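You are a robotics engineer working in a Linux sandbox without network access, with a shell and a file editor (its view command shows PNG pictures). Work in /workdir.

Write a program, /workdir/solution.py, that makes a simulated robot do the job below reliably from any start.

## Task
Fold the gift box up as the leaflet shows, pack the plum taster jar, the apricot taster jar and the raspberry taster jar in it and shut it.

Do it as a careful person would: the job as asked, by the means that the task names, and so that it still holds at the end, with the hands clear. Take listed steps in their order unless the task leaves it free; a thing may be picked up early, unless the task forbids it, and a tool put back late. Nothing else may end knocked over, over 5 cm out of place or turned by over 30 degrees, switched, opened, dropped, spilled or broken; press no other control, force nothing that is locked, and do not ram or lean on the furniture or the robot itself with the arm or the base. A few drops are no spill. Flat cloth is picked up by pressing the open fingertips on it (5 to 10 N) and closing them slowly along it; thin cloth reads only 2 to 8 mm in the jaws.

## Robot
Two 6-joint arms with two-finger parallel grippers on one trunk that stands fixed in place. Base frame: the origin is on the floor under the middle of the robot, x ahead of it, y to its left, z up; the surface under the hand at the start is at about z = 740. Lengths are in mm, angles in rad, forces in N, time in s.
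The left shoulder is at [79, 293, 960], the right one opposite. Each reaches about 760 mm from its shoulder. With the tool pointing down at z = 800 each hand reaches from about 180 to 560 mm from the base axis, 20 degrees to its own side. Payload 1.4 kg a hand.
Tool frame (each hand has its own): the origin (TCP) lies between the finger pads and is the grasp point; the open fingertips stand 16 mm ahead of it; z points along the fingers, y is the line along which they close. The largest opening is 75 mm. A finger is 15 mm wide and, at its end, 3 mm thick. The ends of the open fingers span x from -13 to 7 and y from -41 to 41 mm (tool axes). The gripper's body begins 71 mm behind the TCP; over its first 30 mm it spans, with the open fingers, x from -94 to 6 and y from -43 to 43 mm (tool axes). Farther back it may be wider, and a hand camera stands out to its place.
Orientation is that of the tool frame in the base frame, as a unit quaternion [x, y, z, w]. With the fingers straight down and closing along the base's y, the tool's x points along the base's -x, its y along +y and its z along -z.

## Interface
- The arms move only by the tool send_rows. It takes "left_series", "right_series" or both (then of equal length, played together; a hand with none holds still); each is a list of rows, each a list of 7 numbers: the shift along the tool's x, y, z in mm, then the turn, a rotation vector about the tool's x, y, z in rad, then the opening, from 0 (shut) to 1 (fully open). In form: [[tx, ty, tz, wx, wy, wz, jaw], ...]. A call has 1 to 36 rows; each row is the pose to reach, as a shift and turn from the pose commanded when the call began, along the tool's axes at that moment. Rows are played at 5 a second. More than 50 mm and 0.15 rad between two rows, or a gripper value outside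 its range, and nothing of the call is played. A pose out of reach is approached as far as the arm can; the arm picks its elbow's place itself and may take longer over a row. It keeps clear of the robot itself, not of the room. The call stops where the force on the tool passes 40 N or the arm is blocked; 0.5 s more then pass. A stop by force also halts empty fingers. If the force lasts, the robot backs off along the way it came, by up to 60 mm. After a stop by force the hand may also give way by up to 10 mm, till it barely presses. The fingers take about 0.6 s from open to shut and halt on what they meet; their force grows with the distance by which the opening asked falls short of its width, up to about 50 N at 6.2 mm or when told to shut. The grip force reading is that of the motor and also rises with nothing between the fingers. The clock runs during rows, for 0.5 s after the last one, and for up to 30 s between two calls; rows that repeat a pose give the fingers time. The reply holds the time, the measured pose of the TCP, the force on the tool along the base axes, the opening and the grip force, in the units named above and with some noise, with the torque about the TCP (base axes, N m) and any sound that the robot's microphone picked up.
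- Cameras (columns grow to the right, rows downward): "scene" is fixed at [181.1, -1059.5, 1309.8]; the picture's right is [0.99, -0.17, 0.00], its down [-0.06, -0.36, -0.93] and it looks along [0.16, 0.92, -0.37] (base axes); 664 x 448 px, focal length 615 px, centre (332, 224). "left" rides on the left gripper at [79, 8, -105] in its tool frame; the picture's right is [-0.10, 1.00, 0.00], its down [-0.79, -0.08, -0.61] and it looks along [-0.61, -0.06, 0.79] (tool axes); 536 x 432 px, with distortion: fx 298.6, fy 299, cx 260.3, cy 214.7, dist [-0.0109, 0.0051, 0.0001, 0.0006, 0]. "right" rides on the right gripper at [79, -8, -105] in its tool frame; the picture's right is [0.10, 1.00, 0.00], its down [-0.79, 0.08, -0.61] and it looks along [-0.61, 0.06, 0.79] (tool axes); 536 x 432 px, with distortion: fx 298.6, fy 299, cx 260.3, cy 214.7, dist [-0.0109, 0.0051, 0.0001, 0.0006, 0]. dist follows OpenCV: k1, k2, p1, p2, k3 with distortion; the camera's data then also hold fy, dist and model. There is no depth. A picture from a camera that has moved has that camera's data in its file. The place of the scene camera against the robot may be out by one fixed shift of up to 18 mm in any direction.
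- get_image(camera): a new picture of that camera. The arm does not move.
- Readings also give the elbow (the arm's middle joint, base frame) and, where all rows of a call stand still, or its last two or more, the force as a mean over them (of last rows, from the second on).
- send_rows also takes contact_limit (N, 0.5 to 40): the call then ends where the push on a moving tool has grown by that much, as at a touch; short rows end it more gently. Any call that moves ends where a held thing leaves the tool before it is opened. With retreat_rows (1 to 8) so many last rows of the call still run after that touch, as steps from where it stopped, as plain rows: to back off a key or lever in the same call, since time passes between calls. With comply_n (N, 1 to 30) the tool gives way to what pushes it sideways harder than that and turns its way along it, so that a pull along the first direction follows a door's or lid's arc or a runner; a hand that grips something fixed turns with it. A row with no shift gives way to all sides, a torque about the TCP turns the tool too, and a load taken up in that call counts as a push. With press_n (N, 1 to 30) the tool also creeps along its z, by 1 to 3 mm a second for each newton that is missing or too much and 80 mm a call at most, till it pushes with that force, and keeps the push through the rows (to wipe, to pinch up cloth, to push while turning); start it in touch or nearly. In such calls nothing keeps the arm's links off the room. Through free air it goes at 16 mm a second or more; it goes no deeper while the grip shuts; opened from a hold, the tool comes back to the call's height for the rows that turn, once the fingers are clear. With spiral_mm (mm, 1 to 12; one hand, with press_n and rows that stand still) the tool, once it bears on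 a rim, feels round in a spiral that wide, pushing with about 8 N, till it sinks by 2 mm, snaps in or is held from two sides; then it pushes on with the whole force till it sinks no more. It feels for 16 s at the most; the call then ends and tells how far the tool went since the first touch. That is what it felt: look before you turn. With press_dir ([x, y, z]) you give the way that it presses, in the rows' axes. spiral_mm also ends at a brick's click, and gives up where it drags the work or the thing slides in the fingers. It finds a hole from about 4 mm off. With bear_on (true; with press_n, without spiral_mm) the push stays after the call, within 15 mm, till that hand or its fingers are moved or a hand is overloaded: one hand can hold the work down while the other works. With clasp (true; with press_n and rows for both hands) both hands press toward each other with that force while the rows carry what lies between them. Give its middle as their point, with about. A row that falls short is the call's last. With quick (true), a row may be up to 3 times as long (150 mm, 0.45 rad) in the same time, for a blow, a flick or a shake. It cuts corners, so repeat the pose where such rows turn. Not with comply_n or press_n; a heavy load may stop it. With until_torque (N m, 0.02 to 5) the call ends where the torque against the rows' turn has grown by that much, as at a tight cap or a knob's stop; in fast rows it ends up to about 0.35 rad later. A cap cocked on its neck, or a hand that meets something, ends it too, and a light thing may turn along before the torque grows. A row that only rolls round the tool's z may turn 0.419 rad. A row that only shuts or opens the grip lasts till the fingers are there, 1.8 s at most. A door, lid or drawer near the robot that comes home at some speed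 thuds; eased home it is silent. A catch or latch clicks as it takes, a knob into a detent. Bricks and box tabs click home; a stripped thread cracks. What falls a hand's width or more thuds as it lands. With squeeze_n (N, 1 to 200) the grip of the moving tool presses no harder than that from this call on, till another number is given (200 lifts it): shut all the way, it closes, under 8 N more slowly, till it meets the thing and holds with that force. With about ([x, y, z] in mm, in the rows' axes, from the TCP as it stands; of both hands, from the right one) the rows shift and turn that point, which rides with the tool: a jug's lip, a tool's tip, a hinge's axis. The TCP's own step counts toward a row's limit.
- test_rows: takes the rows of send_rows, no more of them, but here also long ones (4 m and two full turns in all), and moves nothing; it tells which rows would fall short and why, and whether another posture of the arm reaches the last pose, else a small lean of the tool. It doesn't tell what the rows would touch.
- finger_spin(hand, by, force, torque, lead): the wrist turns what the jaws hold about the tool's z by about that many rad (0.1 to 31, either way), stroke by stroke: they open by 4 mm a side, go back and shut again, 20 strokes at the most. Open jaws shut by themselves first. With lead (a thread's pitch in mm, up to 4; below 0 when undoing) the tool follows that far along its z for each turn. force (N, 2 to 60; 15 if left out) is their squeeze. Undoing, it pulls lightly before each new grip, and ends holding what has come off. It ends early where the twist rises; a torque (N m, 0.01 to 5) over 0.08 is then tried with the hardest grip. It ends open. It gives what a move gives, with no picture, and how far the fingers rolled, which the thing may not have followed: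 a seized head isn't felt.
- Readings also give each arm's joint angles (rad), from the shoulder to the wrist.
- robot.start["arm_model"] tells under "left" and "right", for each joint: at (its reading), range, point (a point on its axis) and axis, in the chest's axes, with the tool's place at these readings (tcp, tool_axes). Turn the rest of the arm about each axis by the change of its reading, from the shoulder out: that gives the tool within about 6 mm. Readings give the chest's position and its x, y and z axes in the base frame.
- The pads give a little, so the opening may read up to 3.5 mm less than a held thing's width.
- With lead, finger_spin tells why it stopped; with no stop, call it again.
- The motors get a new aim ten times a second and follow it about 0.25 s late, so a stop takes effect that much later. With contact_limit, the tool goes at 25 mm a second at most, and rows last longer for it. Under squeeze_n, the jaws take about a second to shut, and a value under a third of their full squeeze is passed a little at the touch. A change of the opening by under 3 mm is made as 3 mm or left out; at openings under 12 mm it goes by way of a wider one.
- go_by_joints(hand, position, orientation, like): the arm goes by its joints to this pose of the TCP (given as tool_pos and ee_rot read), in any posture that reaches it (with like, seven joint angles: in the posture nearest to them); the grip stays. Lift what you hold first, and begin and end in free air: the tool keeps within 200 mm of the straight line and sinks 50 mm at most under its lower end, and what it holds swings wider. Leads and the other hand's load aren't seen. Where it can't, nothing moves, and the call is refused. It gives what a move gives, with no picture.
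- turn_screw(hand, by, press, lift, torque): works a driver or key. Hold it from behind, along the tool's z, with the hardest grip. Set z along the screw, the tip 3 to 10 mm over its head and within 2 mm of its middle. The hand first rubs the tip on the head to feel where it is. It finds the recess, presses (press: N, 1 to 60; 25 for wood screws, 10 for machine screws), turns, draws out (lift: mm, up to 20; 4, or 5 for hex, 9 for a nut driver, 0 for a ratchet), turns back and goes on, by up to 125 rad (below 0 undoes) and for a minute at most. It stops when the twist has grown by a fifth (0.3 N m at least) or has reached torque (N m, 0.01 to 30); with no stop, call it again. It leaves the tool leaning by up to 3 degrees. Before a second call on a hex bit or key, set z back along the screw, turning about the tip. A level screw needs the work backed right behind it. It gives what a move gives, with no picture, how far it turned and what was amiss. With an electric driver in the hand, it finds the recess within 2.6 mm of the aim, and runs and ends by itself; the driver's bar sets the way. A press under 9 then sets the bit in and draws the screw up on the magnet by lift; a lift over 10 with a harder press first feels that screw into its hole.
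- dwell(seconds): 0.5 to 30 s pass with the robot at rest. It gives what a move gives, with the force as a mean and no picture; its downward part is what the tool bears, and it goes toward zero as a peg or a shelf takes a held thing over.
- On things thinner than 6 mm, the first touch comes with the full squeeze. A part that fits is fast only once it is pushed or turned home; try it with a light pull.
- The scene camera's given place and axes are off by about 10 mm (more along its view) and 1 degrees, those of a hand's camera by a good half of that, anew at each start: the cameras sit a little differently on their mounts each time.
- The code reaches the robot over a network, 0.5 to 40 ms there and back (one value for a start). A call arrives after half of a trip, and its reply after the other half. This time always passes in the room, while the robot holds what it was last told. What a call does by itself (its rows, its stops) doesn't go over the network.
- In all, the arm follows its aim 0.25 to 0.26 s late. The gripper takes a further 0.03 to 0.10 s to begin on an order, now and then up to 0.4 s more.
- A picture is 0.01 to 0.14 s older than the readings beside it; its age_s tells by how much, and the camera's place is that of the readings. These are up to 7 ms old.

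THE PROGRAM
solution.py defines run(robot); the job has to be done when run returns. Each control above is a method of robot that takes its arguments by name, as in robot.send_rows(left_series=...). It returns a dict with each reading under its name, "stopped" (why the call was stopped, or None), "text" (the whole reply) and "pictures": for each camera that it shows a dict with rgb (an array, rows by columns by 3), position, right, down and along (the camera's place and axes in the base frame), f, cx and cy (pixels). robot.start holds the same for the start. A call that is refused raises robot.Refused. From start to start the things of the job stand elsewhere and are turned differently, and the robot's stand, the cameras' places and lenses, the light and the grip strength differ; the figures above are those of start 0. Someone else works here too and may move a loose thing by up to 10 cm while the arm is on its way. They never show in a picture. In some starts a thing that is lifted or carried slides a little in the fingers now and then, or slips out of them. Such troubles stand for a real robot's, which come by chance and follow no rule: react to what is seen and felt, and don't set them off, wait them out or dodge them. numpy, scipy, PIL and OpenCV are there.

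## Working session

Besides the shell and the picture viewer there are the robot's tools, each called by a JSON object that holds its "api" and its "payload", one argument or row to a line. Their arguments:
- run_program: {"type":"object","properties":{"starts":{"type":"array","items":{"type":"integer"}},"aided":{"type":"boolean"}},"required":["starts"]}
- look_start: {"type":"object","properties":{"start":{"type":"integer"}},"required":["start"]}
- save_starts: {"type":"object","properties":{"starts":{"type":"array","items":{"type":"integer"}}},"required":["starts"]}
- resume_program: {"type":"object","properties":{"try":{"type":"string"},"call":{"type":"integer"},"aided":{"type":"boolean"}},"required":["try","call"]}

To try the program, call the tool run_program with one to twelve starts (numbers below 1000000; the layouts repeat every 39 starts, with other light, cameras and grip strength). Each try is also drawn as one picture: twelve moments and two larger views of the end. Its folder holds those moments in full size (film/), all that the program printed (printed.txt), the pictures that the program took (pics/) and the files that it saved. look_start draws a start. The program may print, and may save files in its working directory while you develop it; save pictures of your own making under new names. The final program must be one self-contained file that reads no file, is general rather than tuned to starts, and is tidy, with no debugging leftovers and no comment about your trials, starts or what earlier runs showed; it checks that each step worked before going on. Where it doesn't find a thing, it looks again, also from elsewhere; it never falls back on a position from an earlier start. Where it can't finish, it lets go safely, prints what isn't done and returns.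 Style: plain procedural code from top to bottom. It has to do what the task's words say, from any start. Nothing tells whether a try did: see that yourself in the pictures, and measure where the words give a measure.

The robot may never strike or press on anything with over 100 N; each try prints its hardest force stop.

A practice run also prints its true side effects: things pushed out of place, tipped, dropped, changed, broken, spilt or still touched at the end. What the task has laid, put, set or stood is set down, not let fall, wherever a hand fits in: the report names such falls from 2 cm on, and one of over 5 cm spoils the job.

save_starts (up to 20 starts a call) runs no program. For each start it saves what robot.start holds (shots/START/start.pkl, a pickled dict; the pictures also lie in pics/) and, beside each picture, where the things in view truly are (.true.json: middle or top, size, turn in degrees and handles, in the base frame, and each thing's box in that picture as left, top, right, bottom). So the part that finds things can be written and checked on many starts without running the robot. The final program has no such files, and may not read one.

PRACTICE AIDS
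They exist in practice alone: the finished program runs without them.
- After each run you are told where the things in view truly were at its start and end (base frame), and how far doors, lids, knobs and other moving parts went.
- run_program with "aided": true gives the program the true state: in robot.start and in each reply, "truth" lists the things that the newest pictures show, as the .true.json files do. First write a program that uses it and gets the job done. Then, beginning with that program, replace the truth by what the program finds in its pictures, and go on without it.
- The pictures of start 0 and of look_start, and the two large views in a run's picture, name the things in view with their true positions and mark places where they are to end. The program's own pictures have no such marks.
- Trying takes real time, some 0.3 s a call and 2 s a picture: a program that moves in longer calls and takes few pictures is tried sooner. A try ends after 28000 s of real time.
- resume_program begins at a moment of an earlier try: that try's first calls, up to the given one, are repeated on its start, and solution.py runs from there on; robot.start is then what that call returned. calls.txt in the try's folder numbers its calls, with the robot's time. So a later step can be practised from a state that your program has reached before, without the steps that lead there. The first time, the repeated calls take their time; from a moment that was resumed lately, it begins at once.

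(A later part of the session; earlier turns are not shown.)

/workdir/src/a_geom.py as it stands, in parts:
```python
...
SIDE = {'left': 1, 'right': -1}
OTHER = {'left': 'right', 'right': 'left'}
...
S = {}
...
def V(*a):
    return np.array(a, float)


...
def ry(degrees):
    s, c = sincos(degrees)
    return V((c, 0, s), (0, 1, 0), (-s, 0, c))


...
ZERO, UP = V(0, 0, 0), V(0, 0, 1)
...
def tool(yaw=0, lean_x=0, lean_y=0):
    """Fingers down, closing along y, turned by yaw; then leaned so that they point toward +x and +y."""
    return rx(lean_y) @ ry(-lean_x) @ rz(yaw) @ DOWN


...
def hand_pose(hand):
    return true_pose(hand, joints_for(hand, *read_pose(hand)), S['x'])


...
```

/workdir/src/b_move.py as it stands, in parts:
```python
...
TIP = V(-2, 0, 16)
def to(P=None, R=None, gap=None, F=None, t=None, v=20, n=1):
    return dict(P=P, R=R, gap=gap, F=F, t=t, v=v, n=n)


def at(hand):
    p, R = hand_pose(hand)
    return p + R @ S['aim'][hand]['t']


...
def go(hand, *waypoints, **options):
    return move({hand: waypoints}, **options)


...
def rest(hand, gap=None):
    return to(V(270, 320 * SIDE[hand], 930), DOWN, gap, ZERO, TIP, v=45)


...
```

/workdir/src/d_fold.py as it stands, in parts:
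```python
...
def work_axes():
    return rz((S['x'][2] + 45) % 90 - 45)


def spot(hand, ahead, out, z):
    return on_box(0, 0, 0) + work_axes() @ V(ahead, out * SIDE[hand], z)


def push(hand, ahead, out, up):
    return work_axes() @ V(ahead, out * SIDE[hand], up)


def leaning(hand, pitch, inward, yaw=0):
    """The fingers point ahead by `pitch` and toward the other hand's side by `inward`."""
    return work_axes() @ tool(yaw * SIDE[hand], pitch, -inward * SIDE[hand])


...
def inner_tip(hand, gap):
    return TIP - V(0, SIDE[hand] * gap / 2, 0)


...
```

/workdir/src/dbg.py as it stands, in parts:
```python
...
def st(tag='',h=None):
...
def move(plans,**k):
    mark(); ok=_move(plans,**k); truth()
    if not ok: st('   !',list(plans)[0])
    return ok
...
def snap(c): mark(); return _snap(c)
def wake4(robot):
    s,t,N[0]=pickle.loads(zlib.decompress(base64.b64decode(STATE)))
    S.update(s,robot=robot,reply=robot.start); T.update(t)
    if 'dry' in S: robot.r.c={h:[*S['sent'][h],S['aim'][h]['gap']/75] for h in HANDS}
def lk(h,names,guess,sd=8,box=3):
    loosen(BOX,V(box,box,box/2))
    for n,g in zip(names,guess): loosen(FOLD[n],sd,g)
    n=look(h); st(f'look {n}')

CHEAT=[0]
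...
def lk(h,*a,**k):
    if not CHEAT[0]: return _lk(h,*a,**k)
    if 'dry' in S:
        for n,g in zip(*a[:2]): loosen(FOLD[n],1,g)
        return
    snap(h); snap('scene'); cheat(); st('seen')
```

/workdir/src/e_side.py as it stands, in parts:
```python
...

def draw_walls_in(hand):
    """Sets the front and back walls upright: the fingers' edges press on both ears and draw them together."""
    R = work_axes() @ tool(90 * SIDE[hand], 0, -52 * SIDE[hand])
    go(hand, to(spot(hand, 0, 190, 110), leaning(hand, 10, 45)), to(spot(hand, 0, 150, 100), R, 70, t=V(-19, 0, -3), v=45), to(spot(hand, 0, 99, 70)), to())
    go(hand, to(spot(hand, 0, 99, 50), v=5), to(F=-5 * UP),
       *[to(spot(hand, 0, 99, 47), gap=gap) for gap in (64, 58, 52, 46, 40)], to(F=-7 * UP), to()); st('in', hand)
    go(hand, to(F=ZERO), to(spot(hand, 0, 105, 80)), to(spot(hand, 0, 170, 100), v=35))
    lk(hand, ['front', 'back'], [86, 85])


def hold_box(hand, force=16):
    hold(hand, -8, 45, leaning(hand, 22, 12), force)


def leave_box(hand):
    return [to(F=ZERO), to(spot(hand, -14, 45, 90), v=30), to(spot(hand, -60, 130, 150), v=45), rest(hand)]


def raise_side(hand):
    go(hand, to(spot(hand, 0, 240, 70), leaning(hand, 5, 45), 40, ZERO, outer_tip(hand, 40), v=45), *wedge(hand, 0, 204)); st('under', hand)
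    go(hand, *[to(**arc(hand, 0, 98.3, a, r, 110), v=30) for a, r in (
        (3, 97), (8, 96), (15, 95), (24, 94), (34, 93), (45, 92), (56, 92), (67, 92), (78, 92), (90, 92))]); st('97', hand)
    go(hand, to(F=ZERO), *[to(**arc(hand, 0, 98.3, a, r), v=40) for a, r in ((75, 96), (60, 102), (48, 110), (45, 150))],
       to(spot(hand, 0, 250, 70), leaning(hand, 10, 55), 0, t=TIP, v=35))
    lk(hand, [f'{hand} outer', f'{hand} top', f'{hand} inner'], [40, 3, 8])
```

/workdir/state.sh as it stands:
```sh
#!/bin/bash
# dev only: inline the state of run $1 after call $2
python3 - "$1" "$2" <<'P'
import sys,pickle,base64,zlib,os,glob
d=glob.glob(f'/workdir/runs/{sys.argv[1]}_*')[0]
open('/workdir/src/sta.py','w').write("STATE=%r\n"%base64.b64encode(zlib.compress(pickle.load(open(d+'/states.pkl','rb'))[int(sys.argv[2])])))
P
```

{"api": "resume_program", "payload": {
  "try": "041_start10",
  "call": 100,
  "aided": true
}}

```text
start 10: the program ran to its end; ended at 303 s after 53 calls; force stops 0; side effects: gift box is still touched; gift box right side is still touched; gift box right inner is still touched; picture: runs/045_start10/film.png
truly, at the start (base frame, mm): gift box middle [369.0, -13.0, 741.0], turned -93.0 degrees; plum taster jar middle [291.0, 211.0, 758.0], turned 40.0 degrees; gift box inside top [373.0, -13.0, 743.0], turned -93.0 degrees; apricot taster jar middle [475.0, 266.0, 758.0], turned 54.0 degrees; raspberry taster jar middle [398.0, -356.0, 758.0], turned 122.0 degrees; gift box right wall top middle [360.0, -169.0, 741.0], turned to 0.0 degrees (shut 90.0, open 0.0); gift box right inner wall middle [358.0, -199.0, 741.0], turned to 0.0 degrees (shut 90.0, open 0.0); gift box left inner wall middle [381.0, 174.0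, 741.0], turned to 0.0 degrees (shut 90.0, open 0.0); gift box right outer wall middle [362.0, -138.0, 741.0], turned to -0.0 degrees (shut 90.0, open 0.0); gift box left wall top middle [379.0, 144.0, 741.0], turned to 0.0 degrees (shut 90.0, open 0.0); gift box left outer wall middle [377.0, 113.0, 741.0], turned to -0.0 degrees (shut 90.0, open 0.0); gift box right front ear middle [282.0, -126.0, 741.0], turned to -0.0 degrees (shut 90.0, open 0.0); gift box left front ear middle [297.0, 111.0, 741.0], turned to -0.0 degrees (shut 90.0, open 0.0); gift box right back ear middle [442.0, -136.0, 741.0], turned to 0.0 degrees (shut 90.0, open 0.0); gift box left back ear middle [457.0, 101.0, 741.0], turned to 0.0 degrees (shut 90.0, open 0.0); gift box right lid wing middle [525.0, -129.0, 741.0], turned to 0.0 degrees (shut 90.0, open 0.0)
truly, at the end (base frame, mm): gift box middle [427.0, -28.0, 741.0], turned -90.0 degrees; plum taster jar middle [340.0, 496.0, 758.0], turned 40.0 degrees; gift box inside top [431.0, -28.0, 743.0], turned -90.0 degrees; apricot taster jar middle [341.0, 400.0, 758.0], turned 54.0 degrees; raspberry taster jar middle [404.0, -360.0, 758.0], turned 109.0 degrees; gift box right front ear middle [395.0, -123.0, 769.0], turned to 89.6 degrees (shut 90.0, open 0.0); gift box right outer wall middle [427.0, -126.0, 769.0], turned to 90.1 degrees (shut 90.0, open 0.0); gift box right inner wall middle [427.0, -120.0, 772.0], turned to 113.6 degrees (shut 90.0, open 0.0); gift box right wall top middle [427.0, -123.0, 798.0], turned to 66.3 degrees (shut 90.0, open 0.0); gift box right back ear middle [461.0, -123.0, 771.0], turned to 89.6 degrees (shut 90.0, open 0.0); gift box left front ear middle [396.0, 69.0, 769.0], turned to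 84.9 degrees (shut 90.0, open 0.0); gift box front wall middle [372.0, -28.0, 769.0], turned to 86.8 degrees (shut 90.0, open 0.0); gift box left back ear middle [462.0, 69.0, 771.0], turned to 85.4 degrees (shut 90.0, open 0.0); gift box left outer wall middle [428.0, 98.0, 742.0], turned to 0.0 degrees (shut 90.0, open 0.0); gift box back wall middle [485.0, -28.0, 769.0], turned to 81.7 degrees (shut 90.0, open 0.0); gift box left wall top middle [428.0, 129.0, 742.0], turned to 0.9 degrees (shut 90.0, open 0.0)
truly, parts that move: gift box right wall top turns from 90 (shut) to 0 (open) degrees: 0 at the start, 0 to 66.3 on the way, 66.3 at the end; gift box right inner wall turns from 90 (shut) to 0 (open) degrees: 0 at the start, 0 to 113.6 on the way, 113.6 at the end; gift box left inner wall turns from 90 (shut) to 0 (open) degrees: 0 at the start, 0 to 13.6 on the way, 13.6 at the end; gift box right outer wall turns from 90 (shut) to 0 (open) degrees: -0 at the start, -0 to 90.5 on the way, 90.1 at the end; gift box left wall top turns from 90 (shut) to 0 (open) degrees: 0 at the start, 0 to 1 on the way, 0.9 at the end; gift box left outer wall turns from 90 (shut) to 0 (open) degrees: -0 at the start, -0 to -0 on the way, 0 at the end; gift box right front ear turns from 90 (shut) to 0 (open) degrees: -0 at the start, -10.3 to 166.4 on the way, 89.6 at the end; gift box left front ear turns from 90 (shut) to 0 (open) degrees: -0 at the start, -10.3 to 164.4 on the way, 84.9 at the end
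[0. 0. 0.] front=90(79) back=82(74) tuck?17 lfe=85 lbe=85 li?14 rfe=88 rbe=84 ri?16
#126 seen box[427. -28. -90.] t0 de[0. 0. 0.] front=87 back=81 tuck?17 lfe=85 lbe=85 li?14 rfe=86 rbe=82 ri=16
#127 under tip[198.4   2.2   2.3] err[2.4 2.2 0.8] rot[ 0.3 -0.2 -0.3] op40.0 box[427. -28. -90.] t0 de[0. 0. 0.] front=87 back=81 tuck?17 lfe=85 lbe=85 li?14 rfe=86 rbe=82 ri=16
#128 97 tip[97.7 -3.2 93.5] err[-2.1 -3.2 -0. ] rot[-0.2  0.2  0.3] op40.0 box[427. -28. -90.] t0 de[0. 0. 0.] front=87 back=81 tuck?17 lfe=85 lbe=85 li?14 rfe=88 rbe=86(82) ro=74(0) rt=8(1) ri=30(16)
#131 seen box[427. -28. -90.] t0 de[0. 0. 0.] front=87 back=81 tuck?17 lfe=85 lbe=85 li=14 rfe?88 rbe?86 ro?74 ri=18
#132 90 tip[95.7 -3.6 79. ] err[-4.3 -0.6  4. ] rot[0.3 1.  0.6] op30.3 box[427. -28. -90.] t0 de[0. 0. 0.] front=87 back=80 tuck?17 lfe=85 lbe=85 li?14 rfe=89 rbe?86 ro=86(74) rt=4 ri=21
#134 a1 tip[85.  -6.  80.9] err[-11.   -3.    5.9] rot[0.5 2.4 2. ] op34.2 box[427. -28. -90.] t0 de[0. 0. 0.] front=87 back=80 tuck?17 lfe=85 lbe=85 li?14 rfe=90 rbe=90(86) ro=90(74) rt=7(1) ri=25(18)
#136 a2 tip[77.3 -6.1 77.4] err[-8.7 -3.1  4.4] rot[-0.2  2.2  1.5] op42.2 box[427. -28. -90.] t0 de[0. 0. 0.] front=87 back=80 tuck?17 lfe=85 lbe=85 li?14 rfe=90 rbe=90(86) ro=90(74) rt=14(1) ri=38(18)
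#138 a3 tip[70.7 -5.9 69.5] err[-6.3 -2.9  2.5] rot[-0.4  1.5  1. ] op47.8 box[427. -28. -90.] t0 de[0. 0. 0.] front=87 back=80 tuck?17 lfe=85 lbe=85 li?14 rfe=90 rbe=90(86) ro=90(74) rt=33(1) ri=42(18)
#140 a4 tip[68.7 -5.9 53.3] err[-3.3 -2.9 -1.7] rot[-0.7  0.5  0.3] op50.8 box[427. -28. -90.] t0 de[0. 0. 0.] front=87 back=81 tuck?17 lfe=85 lbe=85 li?14 rfe=90 rbe=90(86) ro=90(74) rt=61(1) ri=49(18)
#142 b tip[61.6 -6.7 32.7] err[ 1.6 -3.7 -3.3] rot[-0.6  0.   0.1] op50.7 box[427. -28. -90.] t0 de[0. 0. 0.] front=87 back=81 tuck?17 lfe=85 lbe=85 li?14 rfe=90 rbe=90(86) ro=90(74) rt=66(1) ri=70(18)
#145 c tip[72.3 -8.4 18.3] err[-2.7 -5.4 -3.7] rot[-1.2  0.7  0.1] op32.5 box[427. -28. -90.] t0 de[0. 0. 0.] front=87 back=82 tuck?17 lfe=85 lbe=85 li?14 rfe=89 rbe=89(86) ro=88(74) rt=65(1) ri=93(18)
#148 d tip[85.6 -6.7 14.9] err[-3.4 -3.7 -2.1] rot[-0.6  0.6  0.2] op13.1 box[427. -28. -90.] t0 de[0. 0. 0.] front=87 back=82 tuck?17 lfe=85 lbe=85 li?14 rfe=90 rbe=90(86) ro=90(74) rt=66(1) ri=110(18)
#151 e tip[93.4 -6.7 14.6] err[-1.6 -3.7 -2.4] rot[-0.6  0.4  0.2] op8.7 box[427. -28. -90.] t0 de[0. 0. 0.] front=87 back=82 tuck?17 lfe=85 lbe=85 li?14 rfe=90 rbe=90(86) ro=90(74) rt=66(1) ri=114(18)
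```

```bash
cd /workdir; cat > src/x9.py <<'E'
def roll(h):
    pitch=22
    A=lambda x,z,gap,lean,fx=0,fz=0,**k:to(spot(h,0,x,z),leaning(h,pitch,lean),gap,push(h,0,fx,fz),inner_tip(h,gap),**k)
    go(h,A(175,25,0,62,v=30),A(162,31,0,62),A(152,44,0,60,-1,1),A(137,58,0,56,-1.2,.8),A(120,66,10,50,-1.4,.2),A(102,68,30,45,-1.8,-.5),to()); st('90',h)
    go(h,A(97,68,36,42,-6,-2,n=3),to()); st('a1',h)
    go(h,A(91,67,42,36,-6,-5,n=2),to()); st('a2',h)
    go(h,A(87,63,48,30,-3,-8,n=2),to()); st('a3',h)
    go(h,A(86,55,52,24,0,-12,n=2),to()); st('a4',h); snap('scene'); snap(h)
    go(h,A(76,56,52,16,0,-4,n=2),A(62,48,52,8,0,-3,n=2),A(60,36,50,2,.5,-3)); st('b',h); snap('scene'); snap(h)
    go(h,A(66,28,42,0,1,-3),A(75,24,32,0,0,-3)); st('c',h); snap('scene'); snap(h)
    go(h,A(84,21,20,0,0,-3),A(89,19,13,0),to(n=2),squeeze_n=25); st('d',h); snap('scene'); snap(h)
    go(h,to(spot(h,0,95,19),gap=0,t=TIP),to(n=4),squeeze_n=30); st('e',h); snap('scene'); snap(h)
    go(h,to(gap=30,n=3),to(F=ZERO),to(spot(h,-10,95,90))); st('f',h); snap('scene'); snap(h)
def job(robot):
    wake4(robot); CHEAT[0]=1
    roll('right')
E
./state.sh 045 131; ./mk2 d_fold e_side dbg sta x9; python3 dry2.py 10 427 -28 -92
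```

```text
time 14
```

{"api": "resume_program", "payload": {
  "try": "045_start10",
  "call": 131,
  "aided": true
}}

```text
start 10: the program ran to its end; ended at 306 s after 22 calls; force stops 0; side effects: gift box is still touched; picture: runs/046_start10/film.png
truly, at the start (base frame, mm): gift box middle [369.0, -13.0, 741.0], turned -93.0 degrees; plum taster jar middle [291.0, 211.0, 758.0], turned 40.0 degrees; gift box inside top [373.0, -13.0, 743.0], turned -93.0 degrees; apricot taster jar middle [475.0, 266.0, 758.0], turned 54.0 degrees; raspberry taster jar middle [398.0, -356.0, 758.0], turned 122.0 degrees; gift box right wall top middle [360.0, -169.0, 741.0], turned to 0.0 degrees (shut 90.0, open 0.0); gift box right inner wall middle [358.0, -199.0, 741.0], turned to 0.0 degrees (shut 90.0, open 0.0); gift box left inner wall middle [381.0, 174.0, 741.0], turned to 0.0 degrees (shut 90.0, open 0.0); gift box right outer wall middle [362.0, -138.0, 741.0], turned to -0.0 degrees (shut 90.0, open 0.0); gift box left wall top middle [379.0, 144.0, 741.0], turned to 0.0 degrees (shut 90.0, open 0.0); gift box left outer wall middle [377.0, 113.0, 741.0], turned to -0.0 degrees (shut 90.0, open 0.0); gift box right front ear middle [282.0, -126.0, 741.0], turned to -0.0 degrees (shut 90.0, open 0.0); gift box left front ear middle [297.0, 111.0, 741.0], turned to -0.0 degrees (shut 90.0, open 0.0); gift box right back ear middle [442.0, -136.0, 741.0], turned to 0.0 degrees (shut 90.0, open 0.0); gift box left back ear middle [457.0, 101.0, 741.0], turned to 0.0 degrees (shut 90.0, open 0.0); gift box right lid wing middle [525.0, -129.0, 741.0], turned to 0.0 degrees (shut 90.0, open 0.0)
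truly, at the end (base frame, mm): gift box middle [427.0, -28.0, 741.0], turned -90.0 degrees; plum taster jar middle [340.0, 496.0, 758.0], turned 40.0 degrees; gift box inside top [431.0, -28.0, 743.0], turned -90.0 degrees; apricot taster jar middle [341.0, 400.0, 758.0], turned 54.0 degrees; raspberry taster jar middle [404.0, -360.0, 758.0], turned 109.0 degrees; gift box right inner wall middle [427.0, -136.0, 803.0], turned to 59.0 degrees (shut 90.0, open 0.0); gift box left front ear middle [395.0, 69.0, 769.0], turned to 84.9 degrees (shut 90.0, open 0.0); gift box front wall middle [372.0, -28.0, 769.0], turned to 86.4 degrees (shut 90.0, open 0.0); gift box right wall top middle [427.0, -161.0, 788.0], turned to 43.2 degrees (shut 90.0, open 0.0); gift box left back ear middle [462.0, 69.0, 771.0], turned to 85.4 degrees (shut 90.0, open 0.0); gift box right front ear middle [395.0, -124.0, 769.0], turned to 86.1 degrees (shut 90.0, open 0.0); gift box left outer wall middle [428.0, 98.0, 742.0], turned to 0.0 degrees (shut 90.0, open 0.0); gift box right outer wall middle [427.0, -144.0, 763.0], turned to 50.8 degrees (shut 90.0, open 0.0); gift box back wall middle [485.0, -28.0, 769.0], turned to 82.2 degrees (shut 90.0, open 0.0); gift box right lid wing middle [496.0, -135.0, 849.0], turned to 0.1 degrees (shut 90.0, open 0.0); gift box left wall top middle [428.0, 129.0, 742.0], turned to 0.9 degrees (shut 90.0, open 0.0)
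truly, parts that move: gift box right wall top turns from 90 (shut) to 0 (open) degrees: 0 at the start, 0 to 81.4 on the way, 43.2 at the end; gift box right inner wall turns from 90 (shut) to 0 (open) degrees: 0 at the start, 0 to 111 on the way, 59 at the end; gift box left inner wall turns from 90 (shut) to 0 (open) degrees: 0 at the start, 0 to 13.6 on the way, 13.6 at the end; gift box right outer wall turns from 90 (shut) to 0 (open) degrees: -0 at the start, -0 to 90.8 on the way, 50.8 at the end; gift box left wall top turns from 90 (shut) to 0 (open) degrees: 0 at the start, 0 to 1 on the way, 0.9 at the end; gift box left outer wall turns from 90 (shut) to 0 (open) degrees: -0 at the start, -0 to -0 on the way, 0 at the end; gift box right front ear turns from 90 (shut) to 0 (open) degrees: -0 at the start, -10.3 to 166.4 on the way, 86.1 at the end; gift box left front ear turns from 90 (shut) to 0 (open) degrees: -0 at the start, -10.3 to 164.4 on the way, 84.9 at the end
#132 90 tip[98.9 -1.2 69.9] err[-3.1 -1.2  1.9] rot[-0.3  0.7  0.2] op30.3 box[427. -28. -90.] t0 de[0. 0. 0.] front=87 back=80 tuck?17 lfe=85 lbe=85 li?14 rfe=89 rbe=89 ro=87(74) rt=3 ri=19
#133 a1 tip[89.  -4.3 70.1] err[-8.  -4.3  2.1] rot[-0.4  1.7  1.3] op36.9 box[427. -28. -90.] t0 de[0. 0. 0.] front=87 back=80 tuck?17 lfe=85 lbe=85 li?14 rfe=91(88) rbe=90(86) ro=90(74) rt=11(1) ri=28(18)
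#134 a2 tip[84.8 -4.8 68.6] err[-6.2 -4.8  1.6] rot[-0.6  1.5  1.2] op42.2 box[427. -28. -90.] t0 de[0. 0. 0.] front=87 back=80 tuck?17 lfe=85 lbe=85 li?14 rfe=96(88) rbe=92(86) ro=91(74) rt=21(1) ri=34(18)
#135 a3 tip[81.6 -4.6 62.1] err[-5.4 -4.6 -0.9] rot[-1.2  0.7  0.7] op48.5 box[427. -28. -90.] t0 de[0. 0. 0.] front=86 back=80 tuck?17 lfe=85 lbe=85 li?14 rfe=97(88) rbe=92(86) ro=91(74) rt=48(1) ri=34(18)
#136 a4 tip[83.6 -6.8 51.4] err[-2.4 -6.8 -3.6] rot[-2.1  0.8  0.3] op53.0 box[427. -28. -90.] t0 de[0. 0. 0.] front=86 back=81 tuck?17 lfe=85 lbe=85 li?14 rfe=90 rbe=89(86) ro=90(74) rt=67(1) ri=60(18)
#139 b tip[62.  -6.9 31.2] err[ 2.  -6.9 -4.8] rot[-1.3 -0.3  0.1] op49.6 box[427. -28. -90.] t0 de[0. 0. 0.] front=86 back=82 tuck?17 lfe=85 lbe=85 li?14 rfe=89 rbe=89(86) ro=88(74) rt=81(1) ri=57(18)
#142 c tip[71.3 -6.1 20.4] err[-3.7 -6.1 -3.6] rot[-1.1  0.8  0.3] op31.8 box[427. -28. -90.] t0 de[0. 0. 0.] front=86 back=82 tuck?17 lfe=85 lbe=85 li?14 rfe=89 rbe=89(86) ro=88(74) rt=81(1) ri=75(18)
#145 d tip[85.4 -4.5 17.6] err[-3.6 -4.5 -1.4] rot[-1.   1.   0.1] op12.9 box[427. -28. -90.] t0 de[0. 0. 0.] front=86 back=82 tuck?17 lfe=85 lbe=85 li?14 rfe=89 rbe=89(86) ro=90(74) rt=71(1) ri=104(18)
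#148 e tip[93.4 -4.7 17.3] err[-1.6 -4.7 -1.7] rot[-0.9  0.6  0.1] op8.7 box[427. -28. -90.] t0 de[0. 0. 0.] front=86 back=82 tuck?17 lfe=85 lbe=85 li?14 rfe=90 rbe=90(86) ro=90(74) rt=69(1) ri=111(18)
#151 f tip[ 94.9 -10.9  89.2] err[-0.1 -0.9 -0.8] rot[-0.3  0.3 -0.1] op29.8 box[427. -28. -90.] t0 de[0. 0. 0.] front=86 back=82 tuck?17 lfe=85 lbe=85 li?14 rfe=86 rbe=82(86) ro=51(74) rt=43(1) ri=59(18)
```

```bash
cd /workdir; cat > src/x9.py <<'E'
def roll(h):
    o=OTHER[h]
    R=work_axes()@tool(90*SIDE[h],0,-52*SIDE[h])
    B=lambda x,z,fx=0,fz=0,**k:to(spot(h,0,x,z),R,56,push(h,0,fx,fz),V(-19,0,-3),**k)
    A=lambda x,z,lean,fx=0,fz=0,**k:to(spot(h,0,x,z),leaning(o,18,lean),0,push(h,0,fx,fz),TIP,**k)
    go(o,to(F=-22*UP))
    go(h,B(250,70,v=45),B(215,35),B(195,36),B(178,50,-1,1),B(154,62,-1.3,.5),B(131,66,-1.8,0),to()); st('90',h); snap('scene')
    go(h,B(122,65,-6,-1,n=3),to()); st('a1',h)
    go(h,B(112,63,-6,-4,n=3),to()); st('a2',h)
    go(h,B(107,58,-4,-12,n=3),to()); st('a3',h); snap('scene'); snap(h)
    go(h,to(F=push(h,0,-2,-10)))
    go(o,to(F=ZERO),A(-35,50,20),A(0,85,30),A(55,75,35),A(57,55,35),to()); st('over',o); snap('scene'); snap(o)
    go(o,A(57,42,35,0,-2.5),A(63,29,35,1.5,-2),A(73,21,35,2.5,-1)); st('b',o); snap(o)
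    move({o:[A(82,18,35,6,-1,n=2),A(88,17,35,9,0,n=2),to(n=2)],h:[to(F=push(h,0,-5,-10),n=3)]}); st('c',o); snap(o); snap(h)
    go(h,to(F=push(h,0,-5,-22)),to(n=3)); st('d',h); snap(o); snap(h)
    move({o:[to(F=ZERO),A(60,25,35),A(20,90,30)],h:[to(F=push(h,0,0,-10))]})
    go(h,to(F=ZERO),B(110,85)); st('f',h); snap('scene'); snap(h); snap(o)
def job(robot):
    wake4(robot); CHEAT[0]=1
    roll('right')
E
./state.sh 045 131; ./mk2 d_fold e_side dbg sta x9; python3 dry2.py 10 427 -28 -92 -c
```

```text
  touch [('job', 882), ('roll', 868)] l base:tip+
  touch [('job', 882), ('roll', 869)] r ri:fing+,tip+
  touch [('job', 882), ('roll', 870)] r ri:fing+,tip+
  touch [('job', 882), ('roll', 871)] r rt:fing+ ri:fing+
  touch [('job', 882), ('roll', 872)] r rt:fing+ ri:fing+ rfe:tip- rbe:tip+
  touch [('job', 882), ('roll', 873)] r rfe:tip- rbe:tip+ rt:fing+ ri:fing+
  touch [('job', 882), ('roll', 874)] l base:tip+
   !! [('job', 882), ('roll', 875), ('f', 762)] {'gap': -0.22} (17, 18)
  touch [('job', 882), ('roll', 876)] r rfe:tip- rbe:tip+ rt:fing+ ri:fing+
   !! [('job', 882), ('roll', 876), ('f', 762)] {'gap': -11.65} (17, 18)
  touch [('job', 882), ('roll', 877)] r rfe:tip- rbe:tip+ rt:fing+ ri:fing+
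   !! [('job', 882), ('roll', 877), ('f', 762)] {'gap': -16.0} (12, 16)
  touch [('job', 882), ('roll', 878)] r rfe:tip- rbe:tip+ rt:fing+ ri:fing+
   !! [('job', 882), ('roll', 878), ('f', 762)] {'gap': -14.68} (12, 16)
  touch [('job', 882), ('roll', 879)] r rfe:tip- rbe:tip+ rt:fing+ ri:fing+
time 24
```

```bash
cd /workdir; cat > src/x9.py <<'E'
def job(robot):
    wake4(robot); CHEAT[0]=1; h='right'
    for sq in (5,10,16):
        go(h,to(gap=16,n=2),to(F=ZERO),to(spot(h,0,95,32)),squeeze_n=sq); st('up',h)
        go(h,to(gap=0,n=3),to(n=4),squeeze_n=sq); st(f'shut {sq}',h); print(S['reply'][h+'_finger_force'])
        go(h,to(F=-min(28,1.8*sq)*UP),to(spot(h,0,95,16),v=4),to(n=2)); st('slid',h); print(S['reply'][h+'_wrist_force'])
    go(h,to(gap=30,n=3),to(F=ZERO),to(spot(h,-10,95,90))); st('f',h); snap('scene'); snap(h)
E
./state.sh 046 148; ./mk2 d_fold e_side dbg sta x9; python3 dry2.py 10 427 -28 -92
```

```text
0.1
[0.3, -0.1, 0.2]
0.1
[0.3, -0.1, 0.2]
0.1
[0.3, -0.1, 0.2]
time 22
```

{"api": "resume_program", "payload": {
  "try": "046_start10",
  "call": 148,
  "aided": true
}}

```text
start 10: the program ran to its end; ended at 325 s after 12 calls; force stops 1, the hardest at 40 N; side effects: gift box is still touched; gift box flap is still touched; picture: runs/047_start10/film.png
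truly, at the start (base frame, mm): gift box middle [369.0, -13.0, 741.0], turned -93.0 degrees; plum taster jar middle [291.0, 211.0, 758.0], turned 40.0 degrees; gift box inside top [373.0, -13.0, 743.0], turned -93.0 degrees; apricot taster jar middle [475.0, 266.0, 758.0], turned 54.0 degrees; raspberry taster jar middle [398.0, -356.0, 758.0], turned 122.0 degrees; gift box right wall top middle [360.0, -169.0, 741.0], turned to 0.0 degrees (shut 90.0, open 0.0); gift box right inner wall middle [358.0, -199.0, 741.0], turned to 0.0 degrees (shut 90.0, open 0.0); gift box left inner wall middle [381.0, 174.0, 741.0], turned to 0.0 degrees (shut 90.0, open 0.0); gift box right outer wall middle [362.0, -138.0, 741.0], turned to -0.0 degrees (shut 90.0, open 0.0); gift box left wall top middle [379.0, 144.0, 741.0], turned to 0.0 degrees (shut 90.0, open 0.0); gift box left outer wall middle [377.0, 113.0, 741.0], turned to -0.0 degrees (shut 90.0, open 0.0); gift box right front ear middle [282.0, -126.0, 741.0], turned to -0.0 degrees (shut 90.0, open 0.0); gift box left front ear middle [297.0, 111.0, 741.0], turned to -0.0 degrees (shut 90.0, open 0.0); gift box right back ear middle [442.0, -136.0, 741.0], turned to 0.0 degrees (shut 90.0, open 0.0); gift box left back ear middle [457.0, 101.0, 741.0], turned to 0.0 degrees (shut 90.0, open 0.0); gift box right lid wing middle [525.0, -129.0, 741.0], turned to 0.0 degrees (shut 90.0, open 0.0)
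truly, at the end (base frame, mm): gift box middle [430.0, -28.0, 741.0], turned -90.0 degrees; plum taster jar middle [340.0, 496.0, 758.0], turned 40.0 degrees; apricot taster jar middle [341.0, 400.0, 758.0], turned 54.0 degrees; raspberry taster jar middle [404.0, -360.0, 758.0], turned 109.0 degrees; gift box right front ear middle [398.0, -124.0, 769.0], turned to 89.5 degrees (shut 90.0, open 0.0); gift box right outer wall middle [430.0, -127.0, 769.0], turned to 89.6 degrees (shut 90.0, open 0.0); gift box right inner wall middle [430.0, -120.0, 771.0], turned to 100.4 degrees (shut 90.0, open 0.0); gift box right wall top middle [430.0, -124.0, 797.0], turned to 78.7 degrees (shut 90.0, open 0.0); gift box left front ear middle [398.0, 68.0, 769.0], turned to 84.8 degrees (shut 90.0, open 0.0); gift box right back ear middle [462.0, -123.0, 769.0], turned to 89.5 degrees (shut 90.0, open 0.0); gift box front wall middle [374.0, -29.0, 769.0], turned to 87.5 degrees (shut 90.0, open 0.0); gift box left back ear middle [461.0, 68.0, 769.0], turned to 85.3 degrees (shut 90.0, open 0.0); gift box left outer wall middle [429.0, 98.0, 742.0], turned to 0.5 degrees (shut 90.0, open 0.0); gift box back wall middle [485.0, -28.0, 769.0], turned to 87.1 degrees (shut 90.0, open 0.0); gift box left wall top middle [429.0, 128.0, 742.0], turned to 0.7 degrees (shut 90.0, open 0.0); gift box right lid wing middle [491.0, -135.0, 850.0], turned to 0.1 degrees (shut 90.0, open 0.0)
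truly, parts that move: gift box right wall top turns from 90 (shut) to 0 (open) degrees: 0 at the start, 0 to 81.4 on the way, 78.7 at the end; gift box right inner wall turns from 90 (shut) to 0 (open) degrees: 0 at the start, 0 to 111.2 on the way, 100.4 at the end; gift box left inner wall turns from 90 (shut) to 0 (open) degrees: 0 at the start, 0 to 13.6 on the way, 13.6 at the end; gift box right outer wall turns from 90 (shut) to 0 (open) degrees: -0 at the start, -0 to 90.8 on the way, 89.6 at the end; gift box left wall top turns from 90 (shut) to 0 (open) degrees: 0 at the start, 0 to 0.9 on the way, 0.7 at the end; gift box left outer wall turns from 90 (shut) to 0 (open) degrees: -0 at the start, -0 to 0.9 on the way, 0.5 at the end; gift box right front ear turns from 90 (shut) to 0 (open) degrees: -0 at the start, -0 to 97.3 on the way, 89.5 at the end; gift box left front ear turns from 90 (shut) to 0 (open) degrees: -0 at the start, -0 to 84.9 on the way, 84.8 at the end
#149 up tip[91.2 -3.7 27.6] err[-3.8 -3.7 -4.4] rot[-0.6  1.1  0.3] op16.0 box[427. -28. -90.] t0 de[0. 0. 0.] front=86 back=82 tuck?17 lfe=85 lbe=85 li?14 rfe=89 rbe=89(86) ro=89(74) rt=66(1) ri=104(18)
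#150 shut 5 tip[93.9 -3.5 27.5] err[-1.1 -3.5 -4.5] rot[-0.8  0.4  0.2] op9.4 box[427. -28. -90.] t0 de[0. 0. 0.] front=86 back=82 tuck?17 lfe=85 lbe=85 li?14 rfe=90 rbe=90(86) ro=90(74) rt=69(1) ri=111(18)
5.7
#151 slid tip[92.6 -6.7 12.5] err[-2.4 -6.7 -3.5] rot[-1.4  0.7  0.1] op9.4 box[427. -28. -90.] t0 de[0. 0. 0.] front=86 back=82 tuck?17 lfe=85 lbe=85 li?14 rfe=90 rbe=90(86) ro=90(74) rt=73(1) ri=107(18)
[-0.2, 0.7, 9.3]
#152 up tip[93.4 -1.9 30.4] err[-1.6 -1.9 -1.6] rot[-0.4  0.3  0.4] op16.3 box[427. -28. -90.] t0 de[0. 0. 0.] front=86 back=83 tuck?17 lfe=85 lbe=85 li?14 rfe=90 rbe=90(86) ro=90(74) rt=73(1) ri=106(18)
#153 shut 10 tip[94.  -1.  30.9] err[-1.  -1.  -1.1] rot[-0.4  0.4  0.3] op8.8 box[427. -28. -90.] t0 de[0. 0. 0.] front=86 back=83 tuck?17 lfe=85 lbe=85 li?14 rfe=90 rbe=90(86) ro=90(74) rt=73(1) ri=107(18)
31.7
#154 slid tip[93.1 -9.3 20.1] err[-1.9 -9.3  4.1] rot[-2.1  0.6  0.3] op8.8 box[427. -28. -90.] t0 de[0. 0. 0.] front=86 back=83 tuck?17 lfe=85 lbe=85 li?14 rfe=90 rbe=90(86) ro=90(74) rt=73(1) ri=107(18)
[-0.9, -0.5, 26.0]
#155 up tip[91.3 -8.  25.5] err[-3.7 -8.  -6.5] rot[-1.9  0.7  0.5] op16.0 box[427. -29. -90.] t0 de[0. 1. 0.] front=86 back=83 tuck?17 lfe=85 lbe=85 li?14 rfe=89 rbe=89(86) ro=89(74) rt=64(1) ri=106(18)
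#156 shut 16 tip[94.4 -7.8 25.3] err[-0.6 -7.8 -6.7] rot[-1.8  0.1  0.2] op8.8 box[427. -29. -90.] t0 de[0. 1. 0.] front=86 back=83 tuck?17 lfe=85 lbe=85 li?14 rfe=90 rbe=90(86) ro=90(74) rt=69(1) ri=111(18)
20.0
#157 slid tip[ 93.7 -19.9   6.6] err[ -1.3 -19.9  -9.4] rot[-4.7  0.4  0.2] op9.4 box[427. -29. -90.] t0 de[0. 1. 0.] front=86 back=83 tuck?17 lfe=85 lbe=85 li?14 rfe=90 rbe=89(86) ro=90(74) rt=80(1) ri=100(18) SOUND click, click
[1.8, 2.7, 29.1]
#158    ! tip[ 92.3 -15.2   3.9] err[0. 0. 0.] rot[0. 0. 0.] op19.7 box[430. -28. -90.] t0 de[-3.  0.  0.] front=88 back=87(81) tuck?17 lfe=85 lbe=85 li?14 rfe=90 rbe=90(86) ro=90(74) rt=79(1) ri=100(18) STOP stopped in row 2 (right hand): the force on the tool passed 
#158 f tip[ 92.3 -15.2   3.9] err[0. 0. 0.] rot[0. 0. 0.] op19.7 box[430. -28. -90.] t0 de[-3.  0.  0.] front=88 back=87(81) tuck?17 lfe=85 lbe=85 li?14 rfe=90 rbe=90(86) ro=90(74) rt=79(1) ri=100(18) STOP stopped in row 2 (right hand): the force on the tool passed
```

```bash
cd /workdir
python3 - <<'E'
s=open('/workdir/src/e_side.py').read()
a=s.index('def draw_walls_in'); b=s.index('def hold_box')
s=s[:a]+'''def draw_walls_in(hand):
    """Sets the front and back walls upright: the fingers' edges press on both ears and draw them together."""
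    def edges(rock):
        return work_axes() @ ry(rock) @ tool(82 * SIDE[hand], 0, -52 * SIDE[hand])

    go(hand, to(spot(hand, 0, 190, 110), leaning(hand, 10, 45)), to(spot(hand, 0, 150, 100), edges(0), 70, t=V(-19, 0, -3), v=45),
       to(spot(hand, 0, 99, 70)), to())
    go(hand, to(spot(hand, 0, 99, 50), v=5), to(F=-5 * UP), *[to(spot(hand, 0, 99, 47), gap=gap) for gap in (64, 58, 52, 46, 42)],
       to(R=edges(-7), F=-7 * UP, n=2), to()); st('in-', hand)
    go(hand, to(R=edges(7), n=3), to()); st('in+', hand)
    go(hand, to(F=ZERO), to(spot(hand, 0, 105, 80), edges(0)), to(spot(hand, 0, 170, 100), v=35))
    lk(hand, ['front', 'back'], [86, 85])


'''+s[b:]+'''

def ease(hand):
    """Takes the push off the hand where it stands."""
    go(hand, to(at(hand), hand_pose(hand)[1], F=ZERO))


def roll_side(hand):
    """One finger rolls the wall top and the inner wall over the ears; the other ends behind the outer wall."""
    def finger(out, z, gap, lean, outward=0, up=0, **pace):
        return to(spot(hand, 0, out, z), leaning(hand, 20, lean), gap, push(hand, 0, outward, up), inner_tip(hand, gap), **pace)

    go(hand, finger(180, 25, 0, 62, v=30), finger(162, 31, 0, 62), finger(152, 44, 0, 60, -1, 1), finger(137, 58, 0, 56, -1.2, .8),
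       finger(120, 66, 10, 50, -1.4), finger(102, 68, 30, 45, -1.8, -.5), finger(97, 68, 36, 42, -6, -2, n=3),
       finger(92, 67, 42, 36, -6, -5, n=2), finger(89, 63, 48, 30, -3, -8, n=2), finger(88, 56, 48, 24, 0, -12, n=2), to()); st('a4', hand)
    go(hand, finger(78, 56, 46, 16, 0, -5, n=2), finger(70, 48, 44, 8, 0, -4, n=2), finger(72, 40, 38, 2, 1, -3)); st('b', hand)
    go(hand, finger(80, 36, 26, 0, 1, -2), finger(86, 35, 18, 0)); st('c', hand)
    for squeeze in (12, 8, 16):
        go(hand, to(spot(hand, 0, 95, 44), gap=0, t=V(-8, 0, 4), n=3), to(n=4), squeeze_n=squeeze); st('pinch', hand); print(S['reply'][hand + '_finger_force'])
        go(hand, to(F=-29 * UP), to(n=2)); st('slid', hand)
        clicked = 'click' in str(S['reply'].get('sound'))
        ease(hand)
        go(hand, to(gap=17, n=3), to(), squeeze_n=200)
        if clicked:
            break
    go(hand, to(gap=30), to(spot(hand, -5, 95, 95)), to(spot(hand, 0, 88, 72), leaning(hand, 15, 42), 0, t=TIP)); st('up', hand)
    go(hand, to(spot(hand, 0, 87, 52), v=5), to(F=-20 * UP), to(n=2)); st('press', hand)
    go(hand, to(F=ZERO), to(spot(hand, 0, 130, 100)), to(spot(hand, 0, 190, 110), v=40))
    lk(hand, [f'{hand} outer', f'{hand} top', f'{hand} inner'], [90, 85, 95])
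'''
open('/workdir/src/e_side.py','w').write(s)
E
grep -n -i "sound" runs/047_start10/calls.txt | head -3; cat > src/x9.py <<'E'
def job(robot):
    wake4(robot); CHEAT[0]=1
    draw_walls_in('right')
    for h in ('right','left'):
        o=OTHER[h]
        if h=='left':
            move({h:leave_box(h),o:[rest(o)]}); hold_box(o)
        raise_side(h); roll_side(h)
    move({o:leave_box(o),h:[rest(h)]}); lk('left',[],[]); print([k for k in S['reply']])
E
grep -n "seen" runs/045_start10/printed.txt | cut -c1-150;  ./state.sh 045 121; ./mk2 d_fold e_side dbg sta x9; python3 dry2.py 10 427 -28 -92 -c
```

```text
2:#107 seen box[427. -28. -90.] t0 de[0. 0. 0.] front=80 back=81 tuck?17 lfe?164 lbe=-13 li=14 rfe=-10 rbe=-12 ri?16
4:#111 seen box[427. -28. -90.] t0 de[0. 0. 0.] front=80 back=74 tuck?17 lfe=85 lbe=85 li=14 rfe=-10 rbe=-12 ri?16
6:#117 seen box[427. -28. -90.] t0 de[0. 0. 0.] front=79 back=74 tuck?17 lfe=85 lbe=85 li?14 rfe?166 rbe=-12 ri=16
8:#121 seen box[427. -28. -90.] t0 de[0. 0. 0.] front=79 back=74 tuck?17 lfe=85 lbe=85 li?14 rfe=86 rbe=82 ri=16
10:#126 seen box[427. -28. -90.] t0 de[0. 0. 0.] front=87 back=81 tuck?17 lfe=85 lbe=85 li?14 rfe=86 rbe=82 ri=16
13:#131 seen box[427. -28. -90.] t0 de[0. 0. 0.] front=87 back=81 tuck?17 lfe=85 lbe=85 li=14 rfe?88 rbe?86 ro?74 ri=18
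  touch [('job', 898), ('draw_walls_in', 725)] r rfe:fing-,tip- rbe:fing+
  touch [('job', 898), ('draw_walls_in', 727)] r rfe:fing- rbe:fing+
  touch [('job', 898), ('draw_walls_in', 728)] r rfe:fing-,tip- rbe:fing+
  touch [('job', 903), ('raise_side', 741)] r ri:fing-
  touch [('job', 903), ('raise_side', 742)] r ri:tip-
  touch [('job', 903), ('roll_side', 759)] r ri:fing+,fing-,tip+ rt:tip- ro:tip-
  touch [('job', 903), ('roll_side', 763)] r rbe:tip-
  touch [('job', 903), ('roll_side', 765)] r rfe:tip- rbe:tip-
0.1
  touch [('job', 903), ('roll_side', 766)] r rfe:tip-
  touch [('job', 903), ('roll_side', 768)] r rfe:fing+,tip+ rbe:fing+,tip+,tip- rw:body lid:body
  touch [('job', 903), ('roll_side', 769)] r lid:body rfe:fing+,tip+ rbe:fing+,tip+ rw:body ro:tip-
  touch [('job', 903), ('roll_side', 765)] r lid:body rfe:tip+,tip- rw:body rbe:tip-
0.1
  touch [('job', 903), ('roll_side', 766)] r lid:body rfe:tip- rw:body
  touch [('job', 903), ('roll_side', 768)] r lid:body rfe:tip+ rw:body rbe:tip+,tip- tuck:body
  touch [('job', 903), ('roll_side', 769)] r lid:body rfe:tip+ rbe:tip+ rw:body
  touch [('job', 903), ('roll_side', 765)] r lid:body tuck:body rfe:tip+,tip- rw:body rbe:tip-
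0.1
  touch [('job', 903), ('roll_side', 766)] r lid:body tuck:body rfe:tip- rw:body
  touch [('job', 903), ('roll_side', 768)] r lid:body tuck:body rfe:tip+ rw:body rbe:tip+,tip-
  touch [('job', 903), ('roll_side', 769)] r lid:body rfe:tip+ rbe:tip+ rw:body
  touch [('job', 903), ('roll_side', 772)] r lid:body rw:body ro:tip- tuck:body
  touch [('job', 902)] l base:tip+
  touch [('job', 902), ('hold_box', 733)] r base:tip+,tip-
  touch [('job', 903), ('raise_side', 741)] l li:fing+
  touch [('job', 903), ('raise_side', 742)] l li:tip+
  touch [('job', 903), ('roll_side', 759)] l li:fing+,tip+,tip- lt:tip+ lo:tip+
  touch [('job', 903), ('roll_side', 765)] l lfe:fing+,tip+ lbe:tip+
0.0
  touch [('job', 903), ('roll_side', 766)] l lfe:tip+ lbe:tip+
  touch [('job', 903), ('roll_side', 768)] l lfe:fing+,tip+ lbe:tip+
  touch [('job', 903), ('roll_side', 769)] l lfe:fing+ lbe:tip-
  touch [('job', 903), ('roll_side', 765)] l lfe:tip+ lbe:tip+
0.0
  touch [('job', 903), ('roll_side', 766)] l lfe:tip+ lbe:tip+
  touch [('job', 903), ('roll_side', 768)] l lfe:tip+ lbe:tip+
  touch [('job', 903), ('roll_side', 769)] l lfe:fing+ lbe:tip-
  touch [('job', 903), ('roll_side', 765)] l lfe:fing+,tip+ lbe:tip+
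0.0
  touch [('job', 903), ('roll_side', 766)] l lfe:tip+ lbe:tip+
  touch [('job', 903), ('roll_side', 768)] l lfe:tip+ lbe:tip+
  touch [('job', 903), ('roll_side', 769)] l lfe:fing+ lbe:tip-
  touch [('job', 903), ('roll_side', 772)] l tuck:body
  touch [('job', 904)] r base:tip+,tip-
['stopped', 'text', 'time', 'left_tool_pos', 'left_ee_rot', 'left_wrist_force', 'left_moment', 'left_opening', 'left_finger_force', 'left_joint angles', 'left_elbow', 'right_tool_pos', 'right_ee_rot', 'right_wrist_force', 'right_moment', 'right_opening', 'right_finger_force', 'right_joint angles', 'right_elbow', 'chest position', 'chest axes', 'pictures', 'arm_model', 'truth']
time 121
```

```bash
cd /workdir; python3 - <<'E'
s=open('/workdir/src/e_side.py').read()
s=s.replace("to(spot(hand, 0, out, z), leaning(hand, 20, lean)","to(spot(hand, -3, out, z), leaning(hand, 22, lean)")
s=s.replace("to(spot(hand, 0, 95, 44), gap=0, t=V(-8, 0, 4), n=3)","to(spot(hand, -2, 95, 47), leaning(hand, 22, 0), 0, t=V(-8, 0, 4), n=3)")
s=s.replace("str(S['reply'].get('sound'))","S['reply']['text']")
s=s.replace("to(spot(hand, -5, 95, 95)), to(spot(hand, 0, 88, 72), leaning(hand, 15, 42)","to(spot(hand, -8, 95, 95), leaning(hand, 22, 0)), to(spot(hand, -3, 88, 72), leaning(hand, 22, 42)")
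s=s.replace("to(spot(hand, 0, 87, 52), v=5)","to(spot(hand, -3, 87, 52), v=5)").replace("to(spot(hand, 0, 130, 100)), to(spot(hand, 0, 190, 110), v=40))","to(spot(hand, -10, 130, 100)), to(spot(hand, -10, 190, 110), v=40))")
open('/workdir/src/e_side.py','w').write(s)
E
sed -i 's/; print(\[k for k in S\[.reply.\]\])//' src/x9.py; ./mk2 d_fold e_side dbg sta x9; python3 dry2.py 10 427 -28 -92 | grep '!!'
```

```text
(no output)
```

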